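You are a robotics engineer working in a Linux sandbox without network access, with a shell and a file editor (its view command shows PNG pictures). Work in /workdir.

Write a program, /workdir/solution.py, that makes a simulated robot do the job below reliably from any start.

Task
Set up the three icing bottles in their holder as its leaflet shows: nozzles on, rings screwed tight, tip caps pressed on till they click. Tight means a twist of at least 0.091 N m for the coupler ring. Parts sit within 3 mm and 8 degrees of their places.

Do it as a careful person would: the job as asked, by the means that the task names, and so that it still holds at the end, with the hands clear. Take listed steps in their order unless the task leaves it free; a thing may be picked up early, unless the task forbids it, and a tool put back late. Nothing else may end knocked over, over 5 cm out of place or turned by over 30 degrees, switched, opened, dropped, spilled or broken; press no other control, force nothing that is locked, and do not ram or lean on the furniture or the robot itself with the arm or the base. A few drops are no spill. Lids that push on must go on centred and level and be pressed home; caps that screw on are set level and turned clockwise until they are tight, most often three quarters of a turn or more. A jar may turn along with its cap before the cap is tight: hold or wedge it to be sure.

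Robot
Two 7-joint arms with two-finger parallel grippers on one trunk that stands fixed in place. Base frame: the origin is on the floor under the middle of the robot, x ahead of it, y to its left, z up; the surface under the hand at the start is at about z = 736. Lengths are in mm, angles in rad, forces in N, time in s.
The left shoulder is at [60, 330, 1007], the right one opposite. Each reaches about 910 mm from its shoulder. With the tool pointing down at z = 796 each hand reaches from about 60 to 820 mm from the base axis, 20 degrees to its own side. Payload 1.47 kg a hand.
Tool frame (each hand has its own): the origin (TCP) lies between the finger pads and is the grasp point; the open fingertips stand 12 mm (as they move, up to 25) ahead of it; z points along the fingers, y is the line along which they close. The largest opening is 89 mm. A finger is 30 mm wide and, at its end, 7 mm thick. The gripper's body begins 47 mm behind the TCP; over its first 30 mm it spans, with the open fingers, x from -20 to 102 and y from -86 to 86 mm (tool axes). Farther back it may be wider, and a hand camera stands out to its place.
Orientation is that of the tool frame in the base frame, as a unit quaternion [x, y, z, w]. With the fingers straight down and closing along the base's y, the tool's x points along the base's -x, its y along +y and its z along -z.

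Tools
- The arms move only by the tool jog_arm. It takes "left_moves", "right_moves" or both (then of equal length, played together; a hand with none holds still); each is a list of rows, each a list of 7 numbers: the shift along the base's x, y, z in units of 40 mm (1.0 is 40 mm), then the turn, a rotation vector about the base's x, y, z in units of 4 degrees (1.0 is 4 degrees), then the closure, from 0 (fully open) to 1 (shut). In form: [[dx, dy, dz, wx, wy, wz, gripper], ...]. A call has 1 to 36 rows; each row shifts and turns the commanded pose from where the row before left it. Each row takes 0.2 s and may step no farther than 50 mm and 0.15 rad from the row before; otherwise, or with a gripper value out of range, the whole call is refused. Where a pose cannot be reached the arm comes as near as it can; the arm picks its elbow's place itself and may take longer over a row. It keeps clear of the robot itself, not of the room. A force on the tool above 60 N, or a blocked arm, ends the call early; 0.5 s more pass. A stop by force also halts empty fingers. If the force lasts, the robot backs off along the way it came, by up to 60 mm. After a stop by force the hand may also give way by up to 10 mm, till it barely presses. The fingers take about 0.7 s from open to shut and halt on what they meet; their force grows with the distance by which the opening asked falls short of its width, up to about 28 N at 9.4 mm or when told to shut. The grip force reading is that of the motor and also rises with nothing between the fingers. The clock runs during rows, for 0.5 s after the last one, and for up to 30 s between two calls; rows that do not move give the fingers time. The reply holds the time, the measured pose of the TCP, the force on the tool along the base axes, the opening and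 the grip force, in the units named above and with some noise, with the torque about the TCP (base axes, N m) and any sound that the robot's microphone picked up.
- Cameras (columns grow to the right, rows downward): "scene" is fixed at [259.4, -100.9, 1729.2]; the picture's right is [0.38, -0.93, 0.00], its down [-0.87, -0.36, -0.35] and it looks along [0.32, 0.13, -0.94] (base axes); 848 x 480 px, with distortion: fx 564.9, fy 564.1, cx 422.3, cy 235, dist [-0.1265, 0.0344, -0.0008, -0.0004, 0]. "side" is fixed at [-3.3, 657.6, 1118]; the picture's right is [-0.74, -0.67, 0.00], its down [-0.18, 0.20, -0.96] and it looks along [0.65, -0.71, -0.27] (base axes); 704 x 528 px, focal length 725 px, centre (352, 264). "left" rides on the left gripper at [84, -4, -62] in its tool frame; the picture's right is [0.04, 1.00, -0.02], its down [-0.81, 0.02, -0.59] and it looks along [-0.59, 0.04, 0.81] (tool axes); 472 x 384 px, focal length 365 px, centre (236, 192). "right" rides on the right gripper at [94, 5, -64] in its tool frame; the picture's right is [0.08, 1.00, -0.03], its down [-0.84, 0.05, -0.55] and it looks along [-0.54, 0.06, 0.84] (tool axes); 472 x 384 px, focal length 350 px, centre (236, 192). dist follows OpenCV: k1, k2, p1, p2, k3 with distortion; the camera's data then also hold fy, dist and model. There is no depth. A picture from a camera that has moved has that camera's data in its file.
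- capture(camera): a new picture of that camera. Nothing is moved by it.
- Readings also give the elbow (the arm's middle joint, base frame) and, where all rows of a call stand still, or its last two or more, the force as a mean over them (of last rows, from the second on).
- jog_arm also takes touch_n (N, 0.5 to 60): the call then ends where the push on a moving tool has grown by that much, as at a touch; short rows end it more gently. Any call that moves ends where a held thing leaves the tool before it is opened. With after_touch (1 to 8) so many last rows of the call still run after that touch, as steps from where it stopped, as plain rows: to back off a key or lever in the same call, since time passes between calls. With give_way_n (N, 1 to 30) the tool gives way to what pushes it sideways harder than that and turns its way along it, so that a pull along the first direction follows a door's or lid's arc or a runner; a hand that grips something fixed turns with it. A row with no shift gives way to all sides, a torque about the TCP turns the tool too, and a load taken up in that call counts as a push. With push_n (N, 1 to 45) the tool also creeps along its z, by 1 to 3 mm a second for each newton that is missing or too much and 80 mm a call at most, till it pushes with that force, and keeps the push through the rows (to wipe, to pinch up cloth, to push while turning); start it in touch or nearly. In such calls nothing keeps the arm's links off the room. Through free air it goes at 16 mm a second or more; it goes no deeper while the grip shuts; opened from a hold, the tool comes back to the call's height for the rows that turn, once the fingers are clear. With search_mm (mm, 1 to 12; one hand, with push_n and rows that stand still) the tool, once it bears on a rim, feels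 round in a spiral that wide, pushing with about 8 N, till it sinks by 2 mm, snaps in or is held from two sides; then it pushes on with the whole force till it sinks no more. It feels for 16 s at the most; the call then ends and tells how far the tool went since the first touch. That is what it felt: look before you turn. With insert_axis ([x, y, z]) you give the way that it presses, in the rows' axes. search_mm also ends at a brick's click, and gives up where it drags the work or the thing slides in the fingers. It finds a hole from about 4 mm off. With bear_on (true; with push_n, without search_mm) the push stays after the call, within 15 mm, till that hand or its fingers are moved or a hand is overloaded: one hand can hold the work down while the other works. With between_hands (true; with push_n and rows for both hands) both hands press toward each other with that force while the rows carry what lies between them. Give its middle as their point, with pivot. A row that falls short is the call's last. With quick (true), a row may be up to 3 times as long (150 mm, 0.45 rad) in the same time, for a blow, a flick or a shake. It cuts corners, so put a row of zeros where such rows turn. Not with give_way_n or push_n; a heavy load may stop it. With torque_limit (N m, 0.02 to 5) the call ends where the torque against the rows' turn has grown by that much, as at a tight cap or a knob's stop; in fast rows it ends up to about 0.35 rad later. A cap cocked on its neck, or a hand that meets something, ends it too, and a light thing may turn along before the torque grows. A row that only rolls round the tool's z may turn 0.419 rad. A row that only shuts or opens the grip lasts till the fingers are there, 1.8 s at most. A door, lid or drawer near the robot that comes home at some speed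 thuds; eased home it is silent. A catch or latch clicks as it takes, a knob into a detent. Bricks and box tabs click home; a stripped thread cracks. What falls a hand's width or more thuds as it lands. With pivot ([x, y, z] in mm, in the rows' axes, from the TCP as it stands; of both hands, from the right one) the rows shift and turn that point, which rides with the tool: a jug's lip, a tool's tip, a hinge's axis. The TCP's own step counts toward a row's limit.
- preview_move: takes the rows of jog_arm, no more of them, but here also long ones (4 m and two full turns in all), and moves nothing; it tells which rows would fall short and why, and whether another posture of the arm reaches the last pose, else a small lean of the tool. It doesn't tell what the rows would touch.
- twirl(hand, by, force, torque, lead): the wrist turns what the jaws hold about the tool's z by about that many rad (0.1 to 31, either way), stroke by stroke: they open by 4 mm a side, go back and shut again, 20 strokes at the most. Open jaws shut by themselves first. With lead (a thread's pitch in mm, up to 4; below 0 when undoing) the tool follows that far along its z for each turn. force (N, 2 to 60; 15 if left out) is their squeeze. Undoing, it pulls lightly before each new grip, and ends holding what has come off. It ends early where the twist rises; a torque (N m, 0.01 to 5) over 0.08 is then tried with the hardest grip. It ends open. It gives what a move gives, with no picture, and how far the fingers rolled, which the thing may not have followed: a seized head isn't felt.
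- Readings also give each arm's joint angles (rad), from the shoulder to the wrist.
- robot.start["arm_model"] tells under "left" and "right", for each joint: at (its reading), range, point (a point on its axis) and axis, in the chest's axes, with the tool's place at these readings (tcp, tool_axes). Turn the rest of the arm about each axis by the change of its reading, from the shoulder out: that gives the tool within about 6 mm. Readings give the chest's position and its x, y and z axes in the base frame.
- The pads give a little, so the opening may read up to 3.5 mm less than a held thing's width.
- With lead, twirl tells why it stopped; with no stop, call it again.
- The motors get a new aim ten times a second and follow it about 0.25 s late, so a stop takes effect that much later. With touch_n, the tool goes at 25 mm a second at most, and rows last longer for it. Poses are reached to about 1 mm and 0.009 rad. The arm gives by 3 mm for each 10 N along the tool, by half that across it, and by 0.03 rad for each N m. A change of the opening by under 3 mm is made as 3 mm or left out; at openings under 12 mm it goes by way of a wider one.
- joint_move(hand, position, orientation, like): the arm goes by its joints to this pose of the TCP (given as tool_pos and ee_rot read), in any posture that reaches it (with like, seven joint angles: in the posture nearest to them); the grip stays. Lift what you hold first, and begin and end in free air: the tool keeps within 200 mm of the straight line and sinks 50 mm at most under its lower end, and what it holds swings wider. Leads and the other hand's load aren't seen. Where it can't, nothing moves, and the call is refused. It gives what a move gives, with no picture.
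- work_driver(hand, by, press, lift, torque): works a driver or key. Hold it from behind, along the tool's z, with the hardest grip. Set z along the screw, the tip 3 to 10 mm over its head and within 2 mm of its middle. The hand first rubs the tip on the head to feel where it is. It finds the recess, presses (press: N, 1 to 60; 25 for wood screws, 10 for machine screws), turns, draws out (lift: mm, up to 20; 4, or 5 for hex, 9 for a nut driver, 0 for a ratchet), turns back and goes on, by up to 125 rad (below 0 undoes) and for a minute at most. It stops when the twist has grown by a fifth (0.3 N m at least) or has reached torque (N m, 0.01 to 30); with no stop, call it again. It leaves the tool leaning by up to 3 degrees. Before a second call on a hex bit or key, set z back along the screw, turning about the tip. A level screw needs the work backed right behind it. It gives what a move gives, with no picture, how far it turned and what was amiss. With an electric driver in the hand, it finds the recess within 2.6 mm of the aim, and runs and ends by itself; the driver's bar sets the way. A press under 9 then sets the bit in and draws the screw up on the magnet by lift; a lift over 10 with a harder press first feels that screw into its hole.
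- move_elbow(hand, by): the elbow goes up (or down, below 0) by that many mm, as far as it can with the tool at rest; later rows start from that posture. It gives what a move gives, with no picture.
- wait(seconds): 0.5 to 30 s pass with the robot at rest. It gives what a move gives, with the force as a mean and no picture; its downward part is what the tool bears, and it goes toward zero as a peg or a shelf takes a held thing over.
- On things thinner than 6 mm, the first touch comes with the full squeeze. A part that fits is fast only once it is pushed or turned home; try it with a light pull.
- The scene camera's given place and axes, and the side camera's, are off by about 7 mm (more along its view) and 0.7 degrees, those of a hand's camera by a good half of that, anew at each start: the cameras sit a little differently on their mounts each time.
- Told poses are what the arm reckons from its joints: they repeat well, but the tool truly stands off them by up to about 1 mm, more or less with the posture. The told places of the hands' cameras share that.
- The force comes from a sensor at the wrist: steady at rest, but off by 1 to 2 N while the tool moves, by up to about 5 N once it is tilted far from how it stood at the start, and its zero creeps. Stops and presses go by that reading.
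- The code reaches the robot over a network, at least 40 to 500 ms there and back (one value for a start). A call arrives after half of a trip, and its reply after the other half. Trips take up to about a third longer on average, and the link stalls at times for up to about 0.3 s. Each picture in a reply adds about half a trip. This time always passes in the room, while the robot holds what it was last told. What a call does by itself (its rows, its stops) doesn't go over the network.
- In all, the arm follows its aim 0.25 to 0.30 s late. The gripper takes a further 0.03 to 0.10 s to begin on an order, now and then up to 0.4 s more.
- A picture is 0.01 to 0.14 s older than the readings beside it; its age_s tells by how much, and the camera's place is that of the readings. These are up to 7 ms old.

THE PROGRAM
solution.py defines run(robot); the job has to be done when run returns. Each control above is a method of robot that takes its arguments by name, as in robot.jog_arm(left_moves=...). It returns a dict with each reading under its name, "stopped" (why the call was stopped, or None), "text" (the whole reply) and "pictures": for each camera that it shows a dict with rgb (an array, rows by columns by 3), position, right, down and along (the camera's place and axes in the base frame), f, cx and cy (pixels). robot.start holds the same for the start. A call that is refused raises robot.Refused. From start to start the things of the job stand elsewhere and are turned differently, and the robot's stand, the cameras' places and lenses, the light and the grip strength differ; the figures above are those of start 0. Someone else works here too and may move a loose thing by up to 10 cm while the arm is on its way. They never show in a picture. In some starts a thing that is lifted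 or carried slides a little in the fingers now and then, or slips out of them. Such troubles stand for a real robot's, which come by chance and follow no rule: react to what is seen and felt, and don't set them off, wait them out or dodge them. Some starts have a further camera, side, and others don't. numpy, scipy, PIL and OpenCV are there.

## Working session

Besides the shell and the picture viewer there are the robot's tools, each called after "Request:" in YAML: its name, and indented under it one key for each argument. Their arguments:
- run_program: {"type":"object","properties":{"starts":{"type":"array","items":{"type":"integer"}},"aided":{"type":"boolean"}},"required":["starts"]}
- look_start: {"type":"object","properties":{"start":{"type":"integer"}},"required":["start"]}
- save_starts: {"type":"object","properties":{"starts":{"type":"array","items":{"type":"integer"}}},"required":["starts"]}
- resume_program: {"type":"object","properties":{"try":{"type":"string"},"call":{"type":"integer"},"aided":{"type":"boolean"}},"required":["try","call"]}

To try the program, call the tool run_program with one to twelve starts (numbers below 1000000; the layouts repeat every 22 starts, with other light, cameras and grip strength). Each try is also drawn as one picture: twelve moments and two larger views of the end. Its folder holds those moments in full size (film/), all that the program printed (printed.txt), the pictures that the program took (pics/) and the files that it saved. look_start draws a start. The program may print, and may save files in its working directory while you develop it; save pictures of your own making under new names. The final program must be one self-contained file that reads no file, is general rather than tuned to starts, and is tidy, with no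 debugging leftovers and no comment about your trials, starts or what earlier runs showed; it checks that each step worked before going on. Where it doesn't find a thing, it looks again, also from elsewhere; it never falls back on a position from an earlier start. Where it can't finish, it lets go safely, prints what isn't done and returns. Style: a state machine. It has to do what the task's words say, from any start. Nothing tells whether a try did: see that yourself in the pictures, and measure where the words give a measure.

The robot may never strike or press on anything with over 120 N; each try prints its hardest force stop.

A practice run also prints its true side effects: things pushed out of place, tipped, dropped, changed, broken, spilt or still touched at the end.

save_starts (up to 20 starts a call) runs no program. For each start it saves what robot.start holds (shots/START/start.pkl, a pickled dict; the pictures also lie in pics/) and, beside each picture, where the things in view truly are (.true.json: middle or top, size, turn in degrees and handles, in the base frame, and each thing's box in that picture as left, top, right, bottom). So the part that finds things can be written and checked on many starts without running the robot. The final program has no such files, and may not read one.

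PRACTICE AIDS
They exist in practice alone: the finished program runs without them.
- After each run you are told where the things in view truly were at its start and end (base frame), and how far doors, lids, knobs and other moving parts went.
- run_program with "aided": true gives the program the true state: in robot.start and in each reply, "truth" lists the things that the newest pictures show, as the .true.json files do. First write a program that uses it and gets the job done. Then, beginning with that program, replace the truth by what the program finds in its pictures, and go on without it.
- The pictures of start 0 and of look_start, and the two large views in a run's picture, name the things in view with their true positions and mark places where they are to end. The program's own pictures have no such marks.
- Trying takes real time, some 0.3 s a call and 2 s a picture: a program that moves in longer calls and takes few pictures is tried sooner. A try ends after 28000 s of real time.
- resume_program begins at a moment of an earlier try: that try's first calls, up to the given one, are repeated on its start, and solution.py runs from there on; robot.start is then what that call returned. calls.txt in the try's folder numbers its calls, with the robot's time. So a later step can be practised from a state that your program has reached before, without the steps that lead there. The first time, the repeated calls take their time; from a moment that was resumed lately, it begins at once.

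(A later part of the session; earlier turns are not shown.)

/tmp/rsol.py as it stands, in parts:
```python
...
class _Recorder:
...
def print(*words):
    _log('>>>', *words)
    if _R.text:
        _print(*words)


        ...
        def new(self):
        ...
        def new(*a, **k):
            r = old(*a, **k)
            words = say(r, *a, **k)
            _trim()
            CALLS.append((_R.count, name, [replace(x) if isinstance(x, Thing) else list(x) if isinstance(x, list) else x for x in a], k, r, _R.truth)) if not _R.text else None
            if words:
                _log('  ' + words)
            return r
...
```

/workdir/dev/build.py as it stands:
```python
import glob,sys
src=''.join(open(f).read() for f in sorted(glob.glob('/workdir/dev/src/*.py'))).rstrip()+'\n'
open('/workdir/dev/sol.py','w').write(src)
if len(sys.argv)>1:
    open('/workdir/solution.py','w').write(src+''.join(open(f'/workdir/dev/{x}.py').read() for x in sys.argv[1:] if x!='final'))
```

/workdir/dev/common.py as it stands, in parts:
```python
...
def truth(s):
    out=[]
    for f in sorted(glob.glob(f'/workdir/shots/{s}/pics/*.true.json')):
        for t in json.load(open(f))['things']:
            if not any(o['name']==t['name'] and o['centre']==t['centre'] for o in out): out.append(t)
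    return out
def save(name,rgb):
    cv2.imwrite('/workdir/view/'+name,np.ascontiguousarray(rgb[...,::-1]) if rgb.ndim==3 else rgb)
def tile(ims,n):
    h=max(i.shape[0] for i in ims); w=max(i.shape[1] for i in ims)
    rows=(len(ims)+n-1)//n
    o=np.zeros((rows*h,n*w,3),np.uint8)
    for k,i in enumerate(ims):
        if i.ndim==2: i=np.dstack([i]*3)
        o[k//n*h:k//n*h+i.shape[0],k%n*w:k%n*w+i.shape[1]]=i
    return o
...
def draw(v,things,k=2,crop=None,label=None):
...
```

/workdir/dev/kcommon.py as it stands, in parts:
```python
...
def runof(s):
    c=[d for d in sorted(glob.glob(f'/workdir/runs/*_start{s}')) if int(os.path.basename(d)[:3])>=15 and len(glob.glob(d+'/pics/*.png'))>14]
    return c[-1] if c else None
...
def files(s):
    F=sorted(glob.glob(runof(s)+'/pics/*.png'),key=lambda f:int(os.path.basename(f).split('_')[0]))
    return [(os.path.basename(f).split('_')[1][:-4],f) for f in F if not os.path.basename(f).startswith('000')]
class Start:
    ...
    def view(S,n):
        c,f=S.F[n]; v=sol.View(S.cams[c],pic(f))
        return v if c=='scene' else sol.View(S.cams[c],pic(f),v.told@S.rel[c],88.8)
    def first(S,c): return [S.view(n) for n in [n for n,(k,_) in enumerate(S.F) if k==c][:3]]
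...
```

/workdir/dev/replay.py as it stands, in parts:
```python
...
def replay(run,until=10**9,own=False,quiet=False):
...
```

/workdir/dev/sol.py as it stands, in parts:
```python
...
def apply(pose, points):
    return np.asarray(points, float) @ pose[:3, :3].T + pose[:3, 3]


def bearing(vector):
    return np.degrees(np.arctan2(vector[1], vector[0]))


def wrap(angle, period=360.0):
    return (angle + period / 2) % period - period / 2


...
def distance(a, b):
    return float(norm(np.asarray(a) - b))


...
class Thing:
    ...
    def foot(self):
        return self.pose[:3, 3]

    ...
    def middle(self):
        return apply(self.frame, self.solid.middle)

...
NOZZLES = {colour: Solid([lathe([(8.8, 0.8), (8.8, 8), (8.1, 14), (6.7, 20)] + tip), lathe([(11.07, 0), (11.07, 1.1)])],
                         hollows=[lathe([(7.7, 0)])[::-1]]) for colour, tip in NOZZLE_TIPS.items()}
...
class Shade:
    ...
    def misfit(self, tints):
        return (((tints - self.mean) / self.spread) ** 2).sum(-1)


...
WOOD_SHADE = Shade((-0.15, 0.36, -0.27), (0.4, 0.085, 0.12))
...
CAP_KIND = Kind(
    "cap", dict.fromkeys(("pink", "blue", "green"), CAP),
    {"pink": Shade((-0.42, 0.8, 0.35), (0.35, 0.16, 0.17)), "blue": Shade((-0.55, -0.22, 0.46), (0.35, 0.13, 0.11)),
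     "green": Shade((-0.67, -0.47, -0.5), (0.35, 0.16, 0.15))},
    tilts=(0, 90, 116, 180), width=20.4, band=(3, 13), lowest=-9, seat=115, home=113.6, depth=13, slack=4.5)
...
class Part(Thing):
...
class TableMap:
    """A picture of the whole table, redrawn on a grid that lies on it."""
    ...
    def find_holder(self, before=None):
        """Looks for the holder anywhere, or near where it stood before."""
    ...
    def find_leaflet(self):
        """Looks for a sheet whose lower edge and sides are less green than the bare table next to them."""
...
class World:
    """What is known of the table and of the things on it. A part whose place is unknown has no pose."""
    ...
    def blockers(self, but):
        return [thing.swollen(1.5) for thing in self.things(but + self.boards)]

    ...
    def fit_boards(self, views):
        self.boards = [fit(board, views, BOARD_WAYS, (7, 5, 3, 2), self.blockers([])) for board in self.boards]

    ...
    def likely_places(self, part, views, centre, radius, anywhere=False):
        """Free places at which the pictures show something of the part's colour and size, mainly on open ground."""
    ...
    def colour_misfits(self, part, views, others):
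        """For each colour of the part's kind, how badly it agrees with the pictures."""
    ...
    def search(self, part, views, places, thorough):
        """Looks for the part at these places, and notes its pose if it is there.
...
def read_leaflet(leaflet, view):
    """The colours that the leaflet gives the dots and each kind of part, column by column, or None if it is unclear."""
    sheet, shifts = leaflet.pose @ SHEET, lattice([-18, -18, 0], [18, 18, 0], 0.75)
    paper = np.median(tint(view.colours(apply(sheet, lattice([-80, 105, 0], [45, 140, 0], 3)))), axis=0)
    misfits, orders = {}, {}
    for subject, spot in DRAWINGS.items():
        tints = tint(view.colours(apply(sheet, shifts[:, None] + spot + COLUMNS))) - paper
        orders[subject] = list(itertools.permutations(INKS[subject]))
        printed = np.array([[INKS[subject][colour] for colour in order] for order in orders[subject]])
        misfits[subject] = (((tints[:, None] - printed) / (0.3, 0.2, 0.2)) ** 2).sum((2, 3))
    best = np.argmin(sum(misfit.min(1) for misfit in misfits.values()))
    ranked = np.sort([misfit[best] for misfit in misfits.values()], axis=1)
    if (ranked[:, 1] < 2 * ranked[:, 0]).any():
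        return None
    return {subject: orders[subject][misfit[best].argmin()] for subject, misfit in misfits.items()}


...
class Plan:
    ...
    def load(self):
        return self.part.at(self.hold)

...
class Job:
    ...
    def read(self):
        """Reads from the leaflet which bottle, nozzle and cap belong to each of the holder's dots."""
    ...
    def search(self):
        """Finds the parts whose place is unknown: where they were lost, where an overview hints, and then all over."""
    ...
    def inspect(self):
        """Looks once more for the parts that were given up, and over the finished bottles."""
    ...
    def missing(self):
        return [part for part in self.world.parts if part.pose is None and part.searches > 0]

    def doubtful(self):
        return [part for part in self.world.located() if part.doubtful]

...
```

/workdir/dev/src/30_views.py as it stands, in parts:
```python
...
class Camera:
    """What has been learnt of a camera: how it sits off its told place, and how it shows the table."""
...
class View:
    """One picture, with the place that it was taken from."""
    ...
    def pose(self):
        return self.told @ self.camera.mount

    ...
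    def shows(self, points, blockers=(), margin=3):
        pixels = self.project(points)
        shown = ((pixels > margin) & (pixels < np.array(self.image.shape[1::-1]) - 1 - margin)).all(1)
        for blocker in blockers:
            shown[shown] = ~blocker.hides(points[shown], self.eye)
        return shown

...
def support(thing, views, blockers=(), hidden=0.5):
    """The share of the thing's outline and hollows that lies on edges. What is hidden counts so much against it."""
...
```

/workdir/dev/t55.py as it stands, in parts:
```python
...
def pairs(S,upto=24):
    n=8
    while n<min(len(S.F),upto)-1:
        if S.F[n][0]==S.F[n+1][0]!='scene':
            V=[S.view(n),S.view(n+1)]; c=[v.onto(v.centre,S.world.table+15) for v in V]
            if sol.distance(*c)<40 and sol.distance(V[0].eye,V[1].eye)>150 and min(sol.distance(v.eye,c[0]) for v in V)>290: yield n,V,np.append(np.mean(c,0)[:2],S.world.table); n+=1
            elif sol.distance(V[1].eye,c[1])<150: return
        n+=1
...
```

```bash
cat /tmp/new.txt; echo OLD; cat /tmp/old.txt 2>/dev/null | head -5; cat /tmp/bash_jobs.1000/d9b6b6d624ed/rc; ps aux | grep t55 | head -4 | cut -c1-140
```

```text
hint ranks gold [67]
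hint ranks silver [ 4  5  4  8  5  9  0  0  0 32]
hint ranks black [40 11  9  5  0  2]
miss [(1, 'blue cap'), (1, 'green cap'), (1, 'pink cap'), (1, 'white ring'), (1, 'white ring'), (1, 'white ring'), (1, 'black nozzle'), (1, 'gold nozzle'), (1, 'silver nozzle'), (7, 'green bottle'), (7, 'pink bottle'), (7, 'blue cap'), (11, 'silver nozzle'), (55, 'pink bottle'), (55, 'silver nozzle'), (56, 'black nozzle'), (74, 'white ring')]
wrong [(13, 'green bottle', 84, 2.6, 21.7), (17, 'pink bottle', 9, 1.0, 36.9), (56, 'white ring', 37, 9.7, 89.3), (60, 'pink bottle', 68, 0.9, 39.6)]
black nozzle 65 misfit [(69, 2.3), (58, 2.2), (45, 2.1)] lead [(74, 6.3), (49, 8.6), (30, 9.3), (24, 9.7)]
blue bottle 67 misfit [(21, 4.6), (16, 4.0), (53, 4.0)] lead [(16, 6.9), (31, 7.6), (70, 8.9), (48, 9.3)]
blue cap 65 misfit [(34, 2.1), (48, 2.0), (61, 1.7)] lead [(22, 27.4), (21, 28.8), (44, 28.9), (23, 29.4)]
gold nozzle 66 misfit [(41, 5.6), (57, 2.7), (44, 2.4)] lead [(13, 12.2), (9, 12.6), (57, 15.1), (12, 15.4)]
green bottle 66 misfit [(63, 9.0), (34, 6.8), (29, 6.4)] lead [(29, 13.8), (54, 21.0), (13, 21.7), (11, 22.7)]
green cap 66 misfit [(70, 4.2), (23, 3.5), (16, 2.7)] lead [(70, 38.4), (23, 41.0), (21, 45.8), (22, 48.4)]
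pink bottle 65 misfit [(69, 8.4), (72, 4.3), (28, 4.1)] lead [(29, 12.2), (51, 21.1), (73, 21.8), (16, 28.1)]
pink cap 66 misfit [(34, 3.1), (71, 2.6), (57, 2.3)] lead [(33, 49.4), (21, 50.8), (16, 51.0), (23, 51.3)]
silver nozzle 64 misfit [(73, 3.6), (61, 2.3), (20, 1.5)] lead [(73, 2.7), (45, 3.4), (48, 4.7), (14, 5.1)]
white ring 197 misfit [(56, 9.7), (12, 4.8), (48, 4.4)] lead [(56, 89.3), (12, 94.2), (48, 94.6), (48, 94.7)]
OLD
agent    16418  0.0  0.0   4320  2676 ?        S    07:42   0:00 grep t55cat: /tmp/bash_jobs.1000/d9b6b6d624ed/rc: No such file or directory
```

```bash
cd /workdir/dev; head -5 /tmp/old.txt; grep -E "^(gold|silver|black) nozzle" /tmp/old.txt; grep -E "found|>>>" ../runs/027_start56/log.txt | head -24;  grep -E ">>>" ../runs/027_start60/log.txt ../runs/029_start13/log.txt | head; python3 - <<'E'
from common import *
for s in (56,60,13):
    print(s,[(t['name'],t['centre'],t.get('tilt')) for t in truth(s) if (s==56 and ('ring' in t['name'] or 'leaf' in t['name'])) or (s!=56 and 'icing' in t['name'])])
E
```

```text
hint ranks gold [66  1]
hint ranks silver [ 7  7 10 12  6  4  0  0  0 21]
hint ranks black [44  8  5  9  1]
miss [(1, 'blue cap'), (1, 'green cap'), (1, 'pink cap'), (1, 'white ring'), (1, 'white ring'), (1, 'white ring'), (1, 'black nozzle'), (1, 'gold nozzle'), (1, 'silver nozzle'), (7, 'green bottle'), (7, 'pink bottle'), (7, 'blue cap'), (11, 'silver nozzle'), (22, 'gold nozzle'), (55, 'pink bottle'), (55, 'silver nozzle'), (56, 'black nozzle'), (73, 'silver nozzle'), (74, 'white ring')]
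wrong [(13, 'green bottle', 84, 2.6, 21.7), (17, 'pink bottle', 9, 1.0, 36.9), (56, 'white ring', 37, 9.7, 89.3), (60, 'pink bottle', 68, 0.9, 39.6), (73, 'gold nozzle', 45, 4.0, 2.0)]
black nozzle 65 misfit [(69, 6.3), (44, 4.7), (22, 4.4)] lead [(69, 1.5), (22, 3.7), (44, 4.6), (72, 6.7)]
gold nozzle 65 misfit [(69, 9.6), (44, 7.7), (58, 4.6)] lead [(73, 2.0), (9, 5.6), (40, 7.5), (11, 7.7)]
silver nozzle 63 misfit [(61, 4.1), (34, 3.9), (17, 3.8)] lead [(61, 1.0), (34, 1.5), (17, 1.6), (45, 2.9)]
[79 #41]   found blue bottle 0.86  
[79 #41]   found green bottle 0.79  
[79 #41]   found pink bottle 0.82  
[109 #49]   found white ring 0.88  
[109 #49]   found white ring 0.93  
[109 #49]   found black nozzle 0.85  
[135 #55]   found blue cap 0.87  
[135 #55]   found green cap 0.87  
[135 #55]   found pink cap 0.87  
[135 #55]   found white ring 0.90  
[135 #55]   found gold nozzle 0.89  
[135 #55]   found silver nozzle 0.74  
[759 #397] >>> Done: the three bottles stand in the holder with their nozzles, tight rings and clicked caps.
../runs/027_start60/log.txt:[790 #440] >>> Done: the three bottles stand in the holder with their nozzles, tight rings and clicked caps.
../runs/029_start13/log.txt:[193 #121] >>> put_on: the blue bottle can't reach its place in this grip
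../runs/029_start13/log.txt:[195 #122] >>> put_on: the blue bottle can't reach its place in this grip
../runs/029_start13/log.txt:[322 #215] >>> take: dropped the gold nozzle on purpose over the holder
../runs/029_start13/log.txt:[534 #331] >>> take: dropped the white ring on purpose over the holder
../runs/029_start13/log.txt:[980 #573] >>> take: the pink cap is not where it was
../runs/029_start13/log.txt:[1074 #636] >>> Done: the three bottles stand in the holder with their nozzles, tight rings and clicked caps.
56 [('leaf nozzle', [563.0, -301.0, 765.0], 0), ('coupler ring', [566.0, -337.0, 756.0], 0), ('coupler ring', [719.0, -240.0, 756.0], 0), ('coupler ring', [671.0, -278.0, 756.0], 0)]
60 [('green icing bottle', [437.0, 311.0, 781.0], 0), ('blue icing bottle', [588.0, 230.0, 789.0], 0), ('pink icing bottle', [450.0, 186.0, 789.0], 0)]
13 [('pink icing bottle', [768.0, 308.0, 810.0], 0), ('green icing bottle', [646.0, 187.0, 810.0], 0), ('blue icing bottle', [663.0, 321.0, 810.0], 0)]
```

```bash
cd /workdir/dev; cat > t56.py <<'E'
import sys; sys.argv[1:]=['new']
from t55 import *
def variant(name):
    def share(self,part):
        tints,background=self.background; sh=part.kind.shades[part.colour]; g=part.kind.gloss; blur=cv2.blur(tints,(2*self.window,)*2)
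        if name=='blur': m=sh.misfit(tints-g*blur)
        elif name.startswith('wood'): m=sh.misfit(tints-g*float(name[4:])*np.array(sol.WOOD_SHADE.mean))
        likely=np.exp(-m/2)
        return cv2.GaussianBlur((likely/(likely+background)).astype(np.float32),(0,0),self.window/6)
    sol.View.share=share
NAMES=('blur','wood0.5','wood0.7','wood1')
def hints(s):
    S=Start(s); W=S.world; out=[]; W.parts=[p for p,_ in S.true]; v=S.view(0); P=list(pairs(S))
    for p in W.parts:
        if p.kind is not sol.NOZZLE_KIND: continue
        for name in NAMES:
            variant(name); rank=lambda L:next((i for i,x in enumerate(L) if sol.distance(x[:2],p.middle[:2])<22),7)
            out.append((name,'scene',p.colour,p.foot[2]-W.table>4,rank(W.likely_places(p,[v],W.holder.foot,650))))
            for n,V,c in P:
                if sol.distance(c[:2],p.middle[:2])<200 and all(x.shows(p.corners,x.screens+W.blockers([p]),8).all() for x in V): out.append((name,'pair',p.colour,p.foot[2]-W.table>4,rank(W.likely_places(p,V,c,220))))
    return out
if __name__=='__main__':
    R=sum(Pool(2).map(hints,[s for s in range(76) if runof(s)],1),[])
    for w in('scene','pair'):
        for c in('gold','silver','black'):
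            for name in NAMES: print(w,c,name,*[np.bincount([r[4] for r in R if r[:4]==(name,w,c,b)],minlength=8) for b in(0,1)])
E
cat > t57.py <<'E'
import sys; sys.argv[1:]=['new']
from t55 import *
S=Start(56); W=S.world; ims=[]
W.parts=[sol.Part(k.solids[c],None,W.holder.size,k,c) for k in(sol.BOTTLE_KIND,sol.CAP_KIND,sol.RING_KIND,sol.NOZZLE_KIND) for c in (sorted(k.shades)*3)[:3]]
for n,V,c in pairs(S):
    W.fit_boards(V)
    for p in W.parts:
        if p.pose is None and W.search(p,V,W.likely_places(p,V,c,220),False):
            print(n,c,p,p.middle,round(p.tilt),p.doubtful,round(sol.support(p,V,W.blockers([p])),2))
            if 'ring' in str(p) and p.tilt>5: ims+=[draw(v,[p],3,(p.middle,40)) for v in V]
save('a.png',tile(ims,4))
E
export OMP_NUM_THREADS=1 OPENBLAS_NUM_THREADS=1; python3 t57.py; python3 t56.py
```

```text
9 [765.02 292.76 739.75] blue bottle [783.84 231.82 799.6 ] 0 False 0.88
9 [765.02 292.76 739.75] green bottle [702.3  355.22 799.63] 0 False 0.8
9 [765.02 292.76 739.75] pink bottle [834.13 329.76 799.59] 0 False 0.86
11 [ 561.62 -319.29  739.75] white ring [ 669.88 -276.01  755.84] 0 False 0.93
11 [ 561.62 -319.29  739.75] white ring [ 565.24 -334.83  755.77] 0 False 0.88
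11 [ 561.62 -319.29  739.75] white ring [ 558.2  -300.64  755.12] 85 True 0.51
13 [ 736.95 -251.72  739.75] blue cap [ 726.5  -359.48  748.19] 0 False 0.87
13 [ 736.95 -251.72  739.75] green cap [ 780.42 -172.56  748.94] 0 False 0.87
13 [ 736.95 -251.72  739.75] pink cap [ 730.64 -293.73  757.08] 0 False 0.87
13 [ 736.95 -251.72  739.75] gold nozzle [ 699.62 -140.77  756.32] 0 False 0.88
13 [ 736.95 -251.72  739.75] silver nozzle [ 682.43 -207.53  764.06] 0 False 0.74
scene gold blur [24  0  0  0  0  0  0  0] [43  0  0  0  0  0  0  0]
scene gold wood0.5 [24  0  0  0  0  0  0  0] [43  0  0  0  0  0  0  0]
scene gold wood0.7 [24  0  0  0  0  0  0  0] [43  0  0  0  0  0  0  0]
scene gold wood1 [23  0  1  0  0  0  0  0] [43  0  0  0  0  0  0  0]
scene silver blur [4 5 2 1 0 2 0 3] [25  8  4  5  4  0  0  4]
scene silver wood0.5 [5 3 2 0 1 0 0 6] [25  7  5  4  3  0  0  6]
scene silver wood0.7 [4 2 2 0 0 2 0 7] [37  5  1  3  1  1  0  2]
scene silver wood1 [ 5  2  0  0  0  0  0 10] [40  3  3  1  1  1  0  1]
scene black blur [10  1  3  0  0  1  0  0] [36  6  7  3  0  0  0  0]
scene black wood0.5 [10  1  2  1  1  0  0  0] [37  6  5  4  0  0  0  0]
scene black wood0.7 [10  2  1  1  1  0  0  0] [38  6  5  3  0  0  0  0]
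scene black wood1 [9 1 1 2 0 0 0 2] [44  7  1  0  0  0  0  0]
pair gold blur [19  0  0  0  0  0  0  0] [49  0  0  0  0  0  0  0]
pair gold wood0.5 [19  0  0  0  0  0  0  0] [49  0  0  0  0  0  0  0]
pair gold wood0.7 [19  0  0  0  0  0  0  0] [49  0  0  0  0  0  0  0]
pair gold wood1 [19  0  0  0  0  0  0  0] [49  0  0  0  0  0  0  0]
pair silver blur [8 5 2 0 0 0 0 0] [53  7  0  0  0  0  0  0]
pair silver wood0.5 [7 5 1 0 1 0 0 1] [51  7  2  0  0  0  0  0]
pair silver wood0.7 [6 3 3 0 0 1 0 2] [55  5  0  0  0  0  0  0]
pair silver wood1 [5 1 3 0 1 0 0 5] [58  2  0  0  0  0  0  0]
pair black blur [16  0  0  0  0  0  0  0] [60  0  0  0  0  0  0  0]
pair black wood0.5 [16  0  0  0  0  0  0  0] [60  0  0  0  0  0  0  0]
pair black wood0.7 [16  0  0  0  0  0  0  0] [60  0  0  0  0  0  0  0]
pair black wood1 [15  1  0  0  0  0  0  0] [60  0  0  0  0  0  0  0]
```

View /workdir/view/a.png

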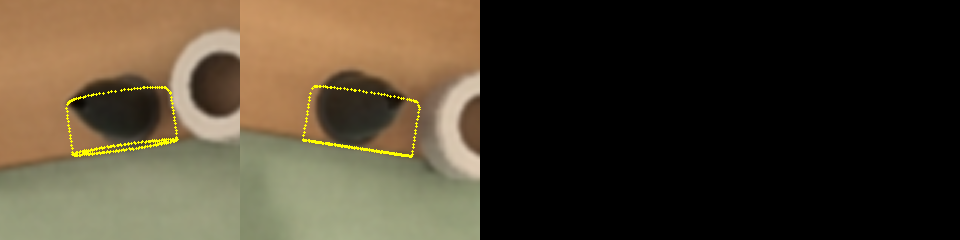

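```bash
cd /workdir/dev; cat > /tmp/e.py <<'E'
import sys; sys.path.insert(0,'/workdir/dev'); import ed
ed.sub('70',
'''            part.searches = 0
''','''            part.searches = int(part.searches > 1 and bool(self.doubtful()))  # a false find may cover it
''',
'''        if self.missing() or self.doubtful():
            return self.search if self.missing() else self.study
''','''        if self.doubtful() or self.missing():
            return self.study if self.doubtful() else self.search
''')
E
python3 /tmp/e.py; python3 build.py
cat > t58.py <<'E'
import re,glob,os,sys,pickle,numpy as np,cv2
import sol as new
from replay import replay
from multiprocessing import Pool
cv2.setNumThreads(1)
def one(a):
    run,n=a; out=[]
    try: m=replay(run,n+1,own=True,quiet=True)
    except Exception as e: print(run,repr(e)); return out
    for cnt,name,A,k,r,_ in m.CALLS:
        if name=='search' and r and A[1].kind.name=='nozzle':
            p=A[1]; q=new.Part(new.NOZZLES[p.colour],p.pose,p.size,new.NOZZLE_KIND,p.colour); V=[]
            if q.tilt<5: continue
            for v in A[2]: w=new.View.__new__(new.View); w.__dict__.update(v.__dict__); V.append(w)
            f=new.World.colour_misfits(None,q,V,[]); o=m.World.colour_misfits(None,p,A[2],[])
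            out.append((run,cnt,p.colour,round(q.tilt),len(V),{c:round(float(x),1) for c,x in f.items()},[round(float(x),1) for x in o.values()]))
    return out
if __name__=='__main__':
    J=[]
    for f in sorted(glob.glob('/workdir/runs/02[2-9]*/log.txt')):
        n=re.findall(r'#(\d+)\]\s+found \w+ nozzle.*doubtful',open(f).read())
        if n: J.append((f.split('/')[-2],int(n[-1])))
    print(len(J),flush=True)
    for out in Pool(2,maxtasksperchild=1).imap(one,J):
        for o in out: print(*o,flush=True)
E
export OMP_NUM_THREADS=1 OPENBLAS_NUM_THREADS=1; python3 t58.py 2>&1 | grep -v "end of record" > /tmp/lying.txt; cat /tmp/lying.txt | sed "s/['{},:]//g; s/_start/-/" | head -70
```

```text
Still running in the background as job /tmp/bash_jobs.1000/4a093c5ea05d (pid 16672).
```

```bash
ps aux | grep t58 | cut -c1-100; free -m | head -2; wc -l /tmp/lying.txt; grep -l -E "found \w+ nozzle.*doubtful" /workdir/runs/02[2-9]*/log.txt | wc -l
```

```text
agent    17213  0.0  0.0   4320  2676 ?        S    08:20   0:00 grep t58
               total        used        free      shared  buff/cache   available
Mem:            3983        1576        2297          13         370        2407
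0 /tmp/lying.txt
19
```

```bash
wc -l /tmp/lying.txt; cat /tmp/lying.txt | sed "s/['{},:]//g; s/_start/-/; s/ gold \([0-9.]*\) black \([0-9.]*\) silver/ | \1 \2/" | head -70
```

```text
66 /tmp/lying.txt
19
022-40 55 gold 102 2 | 2.2 34.2 17.7 [3.1 29.8 10.6]
022-40 72 gold 102 3 | 2.3 35.6 18.3 [2.5 28.0 11.2]
022-40 168 gold 102 2 | 2.7 31.5 14.3 [4.8 29.1 8.4]
022-40 179 gold 102 3 | 2.0 32.5 16.4 [3.1 25.9 9.7]
023-1 87 silver 45 2 | 24.0 18.8 4.5 [22.8 22.4 6.8]
023-1 447 silver 15 2 | 26.5 30.5 12.5 [24.6 37.0 13.9]
023-27 322 gold 102 2 | 0.6 53.9 31.3 [2.0 50.0 26.6]
023-27 333 gold 102 3 | 0.9 62.7 36.7 [1.5 58.8 32.9]
025-1 81 gold 50 2 | 7.4 10.8 3.4 [5.3 18.6 7.1]
025-1 81 silver 69 2 | 14.5 25.2 9.0 [10.4 27.7 7.0]
025-12 741 black 22 2 | 12.0 8.9 0.7 [11.7 6.5 0.8]
027-55 40 gold 102 2 | 0.6 40.0 21.9 [2.6 37.5 16.3]
027-55 259 gold 102 3 | 1.0 45.9 24.7 [1.8 40.9 19.8]
027-62 48 gold 102 2 | 0.7 31.7 18.9 [2.5 27.3 12.3]
027-62 65 gold 102 3 | 0.5 35.1 20.7 [2.0 28.9 15.5]
027-62 158 gold 102 2 | 0.5 32.4 21.2 [2.6 28.5 14.3]
027-62 172 gold 102 3 | 0.8 28.1 19.5 [3.0 22.8 15.7]
028-13 148 black 102 2 | 19.7 0.7 11.6 [20.0 3.2 13.7]
028-13 159 black 102 3 | 19.5 0.8 10.8 [20.4 3.1 15.7]
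028-13 189 black 102 2 | 20.1 1.5 9.5 [20.7 4.8 13.5]
028-16 260 silver 45 2 | 10.7 13.2 1.3 [7.9 13.6 2.1]
028-16 317 silver 180 2 | 34.7 28.5 12.2 [25.6 26.7 9.6]
028-16 550 silver 7 2 | 18.8 10.6 0.8 [10.5 6.9 1.7]
028-16 620 silver 12 2 | 16.9 11.2 0.4 [11.8 7.4 1.3]
028-16 687 silver 25 2 | 14.3 11.6 0.4 [10.8 8.1 1.7]
028-36 244 silver 89 2 | 27.2 19.6 5.7 [16.6 13.2 1.7]
028-36 285 silver 88 2 | 22.0 14.6 2.3 [16.5 13.5 1.6]
028-36 329 silver 65 2 | 18.2 12.2 0.8 [15.9 11.4 1.4]
028-36 340 silver 81 2 | 19.4 13.2 1.3 [15.1 9.9 1.1]
028-36 356 silver 102 2 | 13.7 9.1 0.1 [14.9 9.1 1.1]
028-36 367 silver 102 3 | 13.5 10.2 0.3 [14.4 8.9 0.9]
028-36 429 silver 102 2 | 15.9 9.8 0.2 [17.7 13.1 2.2]
028-36 440 silver 102 3 | 15.8 10.2 0.2 [17.2 11.4 1.9]
028-41 279 silver 120 2 | 32.6 16.5 8.4 [22.0 11.0 8.3]
028-41 343 silver 60 2 | 22.5 21.1 5.2 [22.1 27.6 8.0]
028-41 417 silver 8 2 | 16.9 10.9 1.0 [7.8 7.1 3.0]
028-41 561 silver 16 2 | 13.0 10.6 0.5 [6.0 8.8 4.8]
028-41 641 silver 45 2 | 21.3 20.2 4.7 [20.5 22.7 5.3]
028-41 701 silver 41 2 | 16.7 12.4 0.9 [14.3 10.3 1.8]
028-41 766 silver 45 2 | 17.8 14.8 1.8 [15.4 15.4 2.5]
028-41 857 silver 9 2 | 12.3 9.1 0.4 [5.6 9.3 5.5]
028-41 937 silver 70 2 | 23.8 22.8 6.4 [22.4 28.3 8.4]
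028-41 1292 silver 11 2 | 18.5 16.6 2.7 [19.7 21.6 4.7]
028-41 1357 silver 25 2 | 21.7 21.3 5.4 [21.5 25.1 6.6]
028-41 1423 silver 105 2 | 18.8 14.2 1.4 [15.8 12.7 1.8]
028-41 1489 silver 16 2 | 18.9 19.0 4.6 [15.5 19.0 4.7]
028-41 1557 silver 45 2 | 18.0 16.4 2.7 [18.0 21.8 4.8]
028-5 1140 gold 7 2 | 0.9 41.3 25.4 [1.3 99.4 65.7]
029-0 167 black 102 2 | 19.8 0.4 16.0 [20.4 2.0 20.9]
029-0 178 black 102 3 | 17.5 0.6 11.6 [20.7 1.8 23.8]
029-0 208 black 102 2 | 19.3 0.5 14.1 [19.1 2.7 14.7]
029-0 219 black 102 3 | 18.9 0.7 13.2 [20.0 2.7 18.3]
029-16 277 silver 102 2 | 17.2 12.6 0.9 [18.6 16.2 2.8]
029-16 288 silver 102 3 | 18.3 14.7 1.6 [19.3 18.0 3.4]
029-16 315 silver 102 2 | 17.7 13.2 1.0 [20.2 19.5 4.2]
029-16 326 silver 102 3 | 18.8 15.3 2.0 [19.6 18.6 3.7]
029-27 163 black 102 2 | 17.6 0.8 9.4 [18.9 2.1 14.7]
029-27 181 black 102 2 | 17.8 0.8 9.2 [18.9 2.2 14.1]
029-27 192 black 102 3 | 17.2 0.9 8.6 [18.7 1.7 15.1]
029-36 227 gold 19 2 | 0.8 45.7 32.3 [2.5 89.7 67.7]
029-36 238 gold 25 2 | 1.5 69.0 51.0 [7.9 159.1 121.9]
029-5 163 black 102 2 | 17.5 0.3 11.1 [18.9 1.4 15.3]
029-5 174 black 102 3 | 18.1 0.0 16.0 [20.8 1.2 24.7]
029-5 199 black 102 2 | 18.3 0.6 9.9 [18.6 3.4 9.9]
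029-5 210 black 102 3 | 18.5 0.8 9.6 [20.0 2.4 15.0]
```

```bash
cd /workdir/dev; cat > t59.py <<'E'
from kcommon import *
import itertools,inspect
from multiprocessing import Pool
cv2.setNumThreads(1)
src=inspect.getsource(sol.read_leaflet).replace('    if (ranked','    globals()["RANK"]=ranked; globals()["SH"]=shifts[best]\n    if (ranked'); exec(src,sol.__dict__)
def one(s):
    S=Start(s); W=S.world; L=sol.read_leaflet(W.leaflet,S.view(7)); r=sol.RANK
    V=S.first('left'); T=np.median([v.tints(sol.apply(W.holder.frame,sol.DOTS)) for v in V],axis=0); sh=sol.CAP_KIND.shades
    d=np.sort([sum(sh[c].misfit(t) for c,t in zip(o,T)) for o in itertools.permutations(sh)])
    true=[t['name'].split()[0] for t in json.load(open(f'/workdir/shots/{s}/pics/000_scene.true.json'))['things'] if 'icing' in t['name']]
    ok=L and [c for c in L[sol.BOTTLE_KIND] if c in true]==true and L[sol.NOZZLE_KIND]==('gold','silver','black') and L[sol.CAP_KIND]==L[sol.BOTTLE_KIND]==L[sol.HOLDER]
    return s,ok,r[:,1]/r[:,0],d[1]/d[0],sol.SH
if __name__=='__main__':
    R=Pool(2).map(one,[s for s in range(76) if runof(s)],1)
    print('not ok',[r[:2] for r in R if not r[1]])
    for k,n in enumerate(('cap','nozzle','bottle','dots')): print(n,[(r[0],round(float(r[2][k]),1)) for r in sorted(R,key=lambda r:r[2][k])[:5]])
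    print('real dots',[(r[0],round(float(r[3]),1)) for r in sorted(R,key=lambda r:r[3])[:5]]); print('shift',np.min([r[4] for r in R],0),np.max([r[4] for r in R],0))
E
export OMP_NUM_THREADS=1 OPENBLAS_NUM_THREADS=1; python3 t59.py; cat ../runs/0{22,27,28,29,30}*/printed.txt | grep -E "^(overview|calibrate|read|search|relocate)" | sort | uniq -c
```

```text
not ok [(1, None), (6, None), (7, None), (12, None), (14, None)]
cap [(12, 1.0), (6, 1.0), (7, 1.0), (1, 1.6), (14, 1.6)]
nozzle [(1, 1.0), (6, 1.0), (12, 1.0), (7, 1.1), (14, 1.4)]
bottle [(12, 1.5), (7, 1.5), (1, 1.8), (14, 4.9), (53, 5.5)]
dots [(7, 2.2), (12, 2.3), (1, 3.4), (14, 4.0), (62, 14.5)]
real dots [(30, 10.1), (23, 12.6), (72, 12.6), (1, 12.7), (31, 13.1)]
shift [-9.  -4.5  0. ] [11.25  8.25  0.  ]
      2 search: the gold nozzle was not found
      2 search: the white ring was not found
```

Request:
save_starts:
  starts: [500,501,502,503,504,505,506,507,508,509,510,511,512,513,514,515,516,517,518,519]

```text
shots/500: start.pkl, pics/000_scene.true.json, pics/000_right.true.json, pics/000_left.true.json, pics/000_side.true.json
shots/501: start.pkl, pics/000_scene.true.json, pics/000_right.true.json, pics/000_left.true.json, pics/000_side.true.json
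shots/502: start.pkl, pics/000_scene.true.json, pics/000_right.true.json, pics/000_left.true.json, pics/000_side.true.json
shots/503: start.pkl, pics/000_scene.true.json, pics/000_right.true.json, pics/000_left.true.json, pics/000_side.true.json
shots/504: start.pkl, pics/000_scene.true.json, pics/000_right.true.json, pics/000_left.true.json, pics/000_side.true.json
shots/505: start.pkl, pics/000_scene.true.json, pics/000_right.true.json, pics/000_left.true.json, pics/000_side.true.json
shots/506: start.pkl, pics/000_scene.true.json, pics/000_right.true.json, pics/000_left.true.json, pics/000_side.true.json
shots/507: start.pkl, pics/000_scene.true.json, pics/000_right.true.json, pics/000_left.true.json, pics/000_side.true.json
shots/508: start.pkl, pics/000_scene.true.json, pics/000_right.true.json, pics/000_left.true.json, pics/000_side.true.json
shots/509: start.pkl, pics/000_scene.true.json, pics/000_right.true.json, pics/000_left.true.json, pics/000_side.true.json
shots/510: start.pkl, pics/000_scene.true.json, pics/000_right.true.json, pics/000_left.true.json, pics/000_side.true.json
shots/511: start.pkl, pics/000_scene.true.json, pics/000_right.true.json, pics/000_left.true.json, pics/000_side.true.json
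shots/512: start.pkl, pics/000_scene.true.json, pics/000_right.true.json, pics/000_left.true.json, pics/000_side.true.json
shots/513: start.pkl, pics/000_scene.true.json, pics/000_right.true.json, pics/000_left.true.json, pics/000_side.true.json
shots/514: start.pkl, pics/000_scene.true.json, pics/000_right.true.json, pics/000_left.true.json, pics/000_side.true.json
shots/515: start.pkl, pics/000_scene.true.json, pics/000_right.true.json, pics/000_left.true.json, pics/000_side.true.json
shots/516: start.pkl, pics/000_scene.true.json, pics/000_right.true.json, pics/000_left.true.json, pics/000_side.true.json
shots/517: start.pkl, pics/000_scene.true.json, pics/000_right.true.json, pics/000_left.true.json, pics/000_side.true.json
shots/518: start.pkl, pics/000_scene.true.json, pics/000_right.true.json, pics/000_left.true.json, pics/000_side.true.json
shots/519: start.pkl, pics/000_scene.true.json, pics/000_right.true.json, pics/000_left.true.json, pics/000_side.true.json
```

Request:
save_starts:
  starts: [520,521,522,523,524,525,526,527,528,529,530,531,532,533,534,535,536,537,538,539]

```text
shots/520: start.pkl, pics/000_scene.true.json, pics/000_right.true.json, pics/000_left.true.json, pics/000_side.true.json
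shots/521: start.pkl, pics/000_scene.true.json, pics/000_right.true.json, pics/000_left.true.json, pics/000_side.true.json
shots/522: start.pkl, pics/000_scene.true.json, pics/000_right.true.json, pics/000_left.true.json, pics/000_side.true.json
shots/523: start.pkl, pics/000_scene.true.json, pics/000_right.true.json, pics/000_left.true.json, pics/000_side.true.json
shots/524: start.pkl, pics/000_scene.true.json, pics/000_right.true.json, pics/000_left.true.json, pics/000_side.true.json
shots/525: start.pkl, pics/000_scene.true.json, pics/000_right.true.json, pics/000_left.true.json, pics/000_side.true.json
shots/526: start.pkl, pics/000_scene.true.json, pics/000_right.true.json, pics/000_left.true.json, pics/000_side.true.json
shots/527: start.pkl, pics/000_scene.true.json, pics/000_right.true.json, pics/000_left.true.json, pics/000_side.true.json
shots/528: start.pkl, pics/000_scene.true.json, pics/000_right.true.json, pics/000_left.true.json, pics/000_side.true.json
shots/529: start.pkl, pics/000_scene.true.json, pics/000_right.true.json, pics/000_left.true.json, pics/000_side.true.json
shots/530: start.pkl, pics/000_scene.true.json, pics/000_right.true.json, pics/000_left.true.json, pics/000_side.true.json
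shots/531: start.pkl, pics/000_scene.true.json, pics/000_right.true.json, pics/000_left.true.json, pics/000_side.true.json
shots/532: start.pkl, pics/000_scene.true.json, pics/000_right.true.json, pics/000_left.true.json, pics/000_side.true.json
shots/533: start.pkl, pics/000_scene.true.json, pics/000_right.true.json, pics/000_left.true.json, pics/000_side.true.json
shots/534: start.pkl, pics/000_scene.true.json, pics/000_right.true.json, pics/000_left.true.json, pics/000_side.true.json
shots/535: start.pkl, pics/000_scene.true.json, pics/000_right.true.json, pics/000_left.true.json, pics/000_side.true.json
shots/536: start.pkl, pics/000_scene.true.json, pics/000_right.true.json, pics/000_left.true.json, pics/000_side.true.json
shots/537: start.pkl, pics/000_scene.true.json, pics/000_right.true.json, pics/000_left.true.json, pics/000_side.true.json
shots/538: start.pkl, pics/000_scene.true.json, pics/000_right.true.json, pics/000_left.true.json, pics/000_side.true.json
shots/539: start.pkl, pics/000_scene.true.json, pics/000_right.true.json, pics/000_left.true.json, pics/000_side.true.json
```

```bash
cd /workdir/dev; cat > t60.py <<'E'
from kcommon import *
from multiprocessing import Pool
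cv2.setNumThreads(1)
def one(s):
    st=load(s); v=sol.View(sol.Camera(),st['pictures']['scene']); ch=sol.TableMap(v,736.); (hs,h),(ps,p)=ch.find_holder(),ch.find_leaflet()
    t=[t for t in json.load(open(f'/workdir/shots/{s}/pics/000_scene.true.json'))['things'] if t['name']=='bottle holder']
    e=(round(sol.distance(t[0]['centre'][:2],h.middle[:2])),round(sol.wrap(sol.bearing(h.pose[:,0])-t[0]['yaw']))) if t and h else None
    im=cv2.resize(draw(v,[x for x in(h,p) if x],1,label=f'{s} {hs:.2f} {ps:.2f}'),None,fx=.5,fy=.5,interpolation=cv2.INTER_AREA)
    return s,round(float(hs),2),round(float(ps),2),e,im
if __name__=='__main__':
    for s in(1,6,7,12,14): print(s,os.path.basename(runof(s)),[c for c,_ in files(s)[:10]])
    R=Pool(2).map(one,range(500,540),1)
    B=[r for r in R if r[1]<.45 or r[2]<.3 or not r[3] or r[3][0]>45 or abs(r[3][1])>4]; print(len(B),[r[:4] for r in B]); save('a.png',tile([r[4] for r in B],3))
E
export OMP_NUM_THREADS=1 OPENBLAS_NUM_THREADS=1; python3 t60.py
```

```text
1 025_start1 ['scene', 'scene', 'left', 'right', 'right', 'right', 'left', 'left', 'left', 'right']
6 025_start6 ['scene', 'scene', 'left', 'right', 'right', 'right', 'left', 'left', 'left', 'left']
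7 026_start7 ['scene', 'scene', 'left', 'right', 'right', 'right', 'left', 'left', 'left', 'left']
12 026_start12 ['scene', 'scene', 'left', 'right', 'right', 'right', 'left', 'left', 'left', 'right']
14 026_start14 ['scene', 'scene', 'left', 'right', 'right', 'right', 'left', 'left', 'left', 'left']
0 []Traceback (most recent call last):
  File "/workdir/dev/t60.py", line 13, in <module>
    B=[r for r in R if r[1]<.45 or r[2]<.3 or not r[3] or r[3][0]>45 or abs(r[3][1])>4]; print(len(B),[r[:4] for r in B]); save('a.png',tile([r[4] for r in B],3))
                                                                                                                                        ~~~~^^^^^^^^^^^^^^^^^^^^^
  File "/workdir/dev/common.py", line 13, in tile
    h=max(i.shape[0] for i in ims); w=max(i.shape[1] for i in ims)
ValueError: max() iterable argument is empty
```

View /workdir/view/a.png

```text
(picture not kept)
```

```bash
cd /workdir/dev; python3 build.py final; cd ..; awk 'length>120' solution.py; python3 -c "import ast;ast.parse(open('solution.py').read())"; diff dev/final_030.py solution.py | grep -c '^>'
```

```text
24
```

Request:
run_program:
  starts: [73]
  aided: false

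```text
start 73: the program ran to its end; ended at 812 s after 430 calls; force stops 0; side effects: none; picture: runs/035_start73/film.png
truly, at the start (base frame, mm): bottle holder middle [634.0, 88.0, 755.0], turned -88.0 degrees; blue icing bottle middle [701.0, 292.0, 796.0], turned -33.0 degrees; star nozzle middle [764.0, -164.0, 763.0], turned 25.0 degrees; green icing bottle middle [452.0, 325.0, 789.0], turned -18.0 degrees; writing nozzle middle [767.0, -209.0, 763.0], turned 124.0 degrees; pink icing bottle middle [673.0, 464.0, 789.0], turned -33.0 degrees; leaf nozzle middle [799.0, -68.0, 755.0], turned -2.0 degrees; coupler ring middle [706.0, -93.0, 746.0], turned -158.0 degrees; blue tip cap middle [646.0, -100.0, 748.0], turned 92.0 degrees; coupler ring middle [712.0, -213.0, 755.0], turned 168.0 degrees; green tip cap middle [734.0, -277.0, 756.0], turned -98.0 degrees; coupler ring middle [829.0, -265.0, 755.0], turned -166.0 degrees; pink tip cap middle [722.0, -304.0, 756.0], turned 95.0 degrees; bottle board middle [643.0, 336.0, 743.0], turned -81.0 degrees
truly, at the end (base frame, mm): bottle holder middle [634.0, 88.0, 755.0], turned -89.0 degrees; blue icing bottle middle [640.0, 168.0, 796.0], turned -91.0 degrees; star nozzle middle [640.0, 169.0, 853.0], turned 78.0 degrees; green icing bottle middle [641.0, 88.0, 796.0], turned -2.0 degrees; writing nozzle middle [641.0, 89.0, 853.0], turned 135.0 degrees; pink icing bottle middle [642.0, 8.0, 796.0], turned 179.0 degrees; leaf nozzle middle [643.0, 8.0, 853.0], turned 4.0 degrees; coupler ring middle [641.0, 88.0, 834.0], turned -99.0 degrees; blue tip cap middle [640.0, 169.0, 864.0], turned 130.0 degrees; coupler ring middle [640.0, 168.0, 834.0], turned -67.0 degrees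; green tip cap middle [641.0, 89.0, 864.0], turned -100.0 degrees; coupler ring middle [642.0, 8.0, 834.0], turned -66.0 degrees; pink tip cap middle [643.0, 8.0, 864.0], turned 113.0 degrees; pink t-shirt middle [400.0, 615.0, 771.0], its own corners (two of the hem, then the upper outer ends) [[476.0, 637.0, 740.0], [408.0, 613.0, 740.0], [330.0, 700.0, 740.0], [470.0, 552.0, 740.0]], the middle of its top edge [313.0, 619.0, 744.0], 20% lying open
take: the blue cap is not where it was
Done: the three bottles stand in the holder with their nozzles, tight rings and clicked caps.
```

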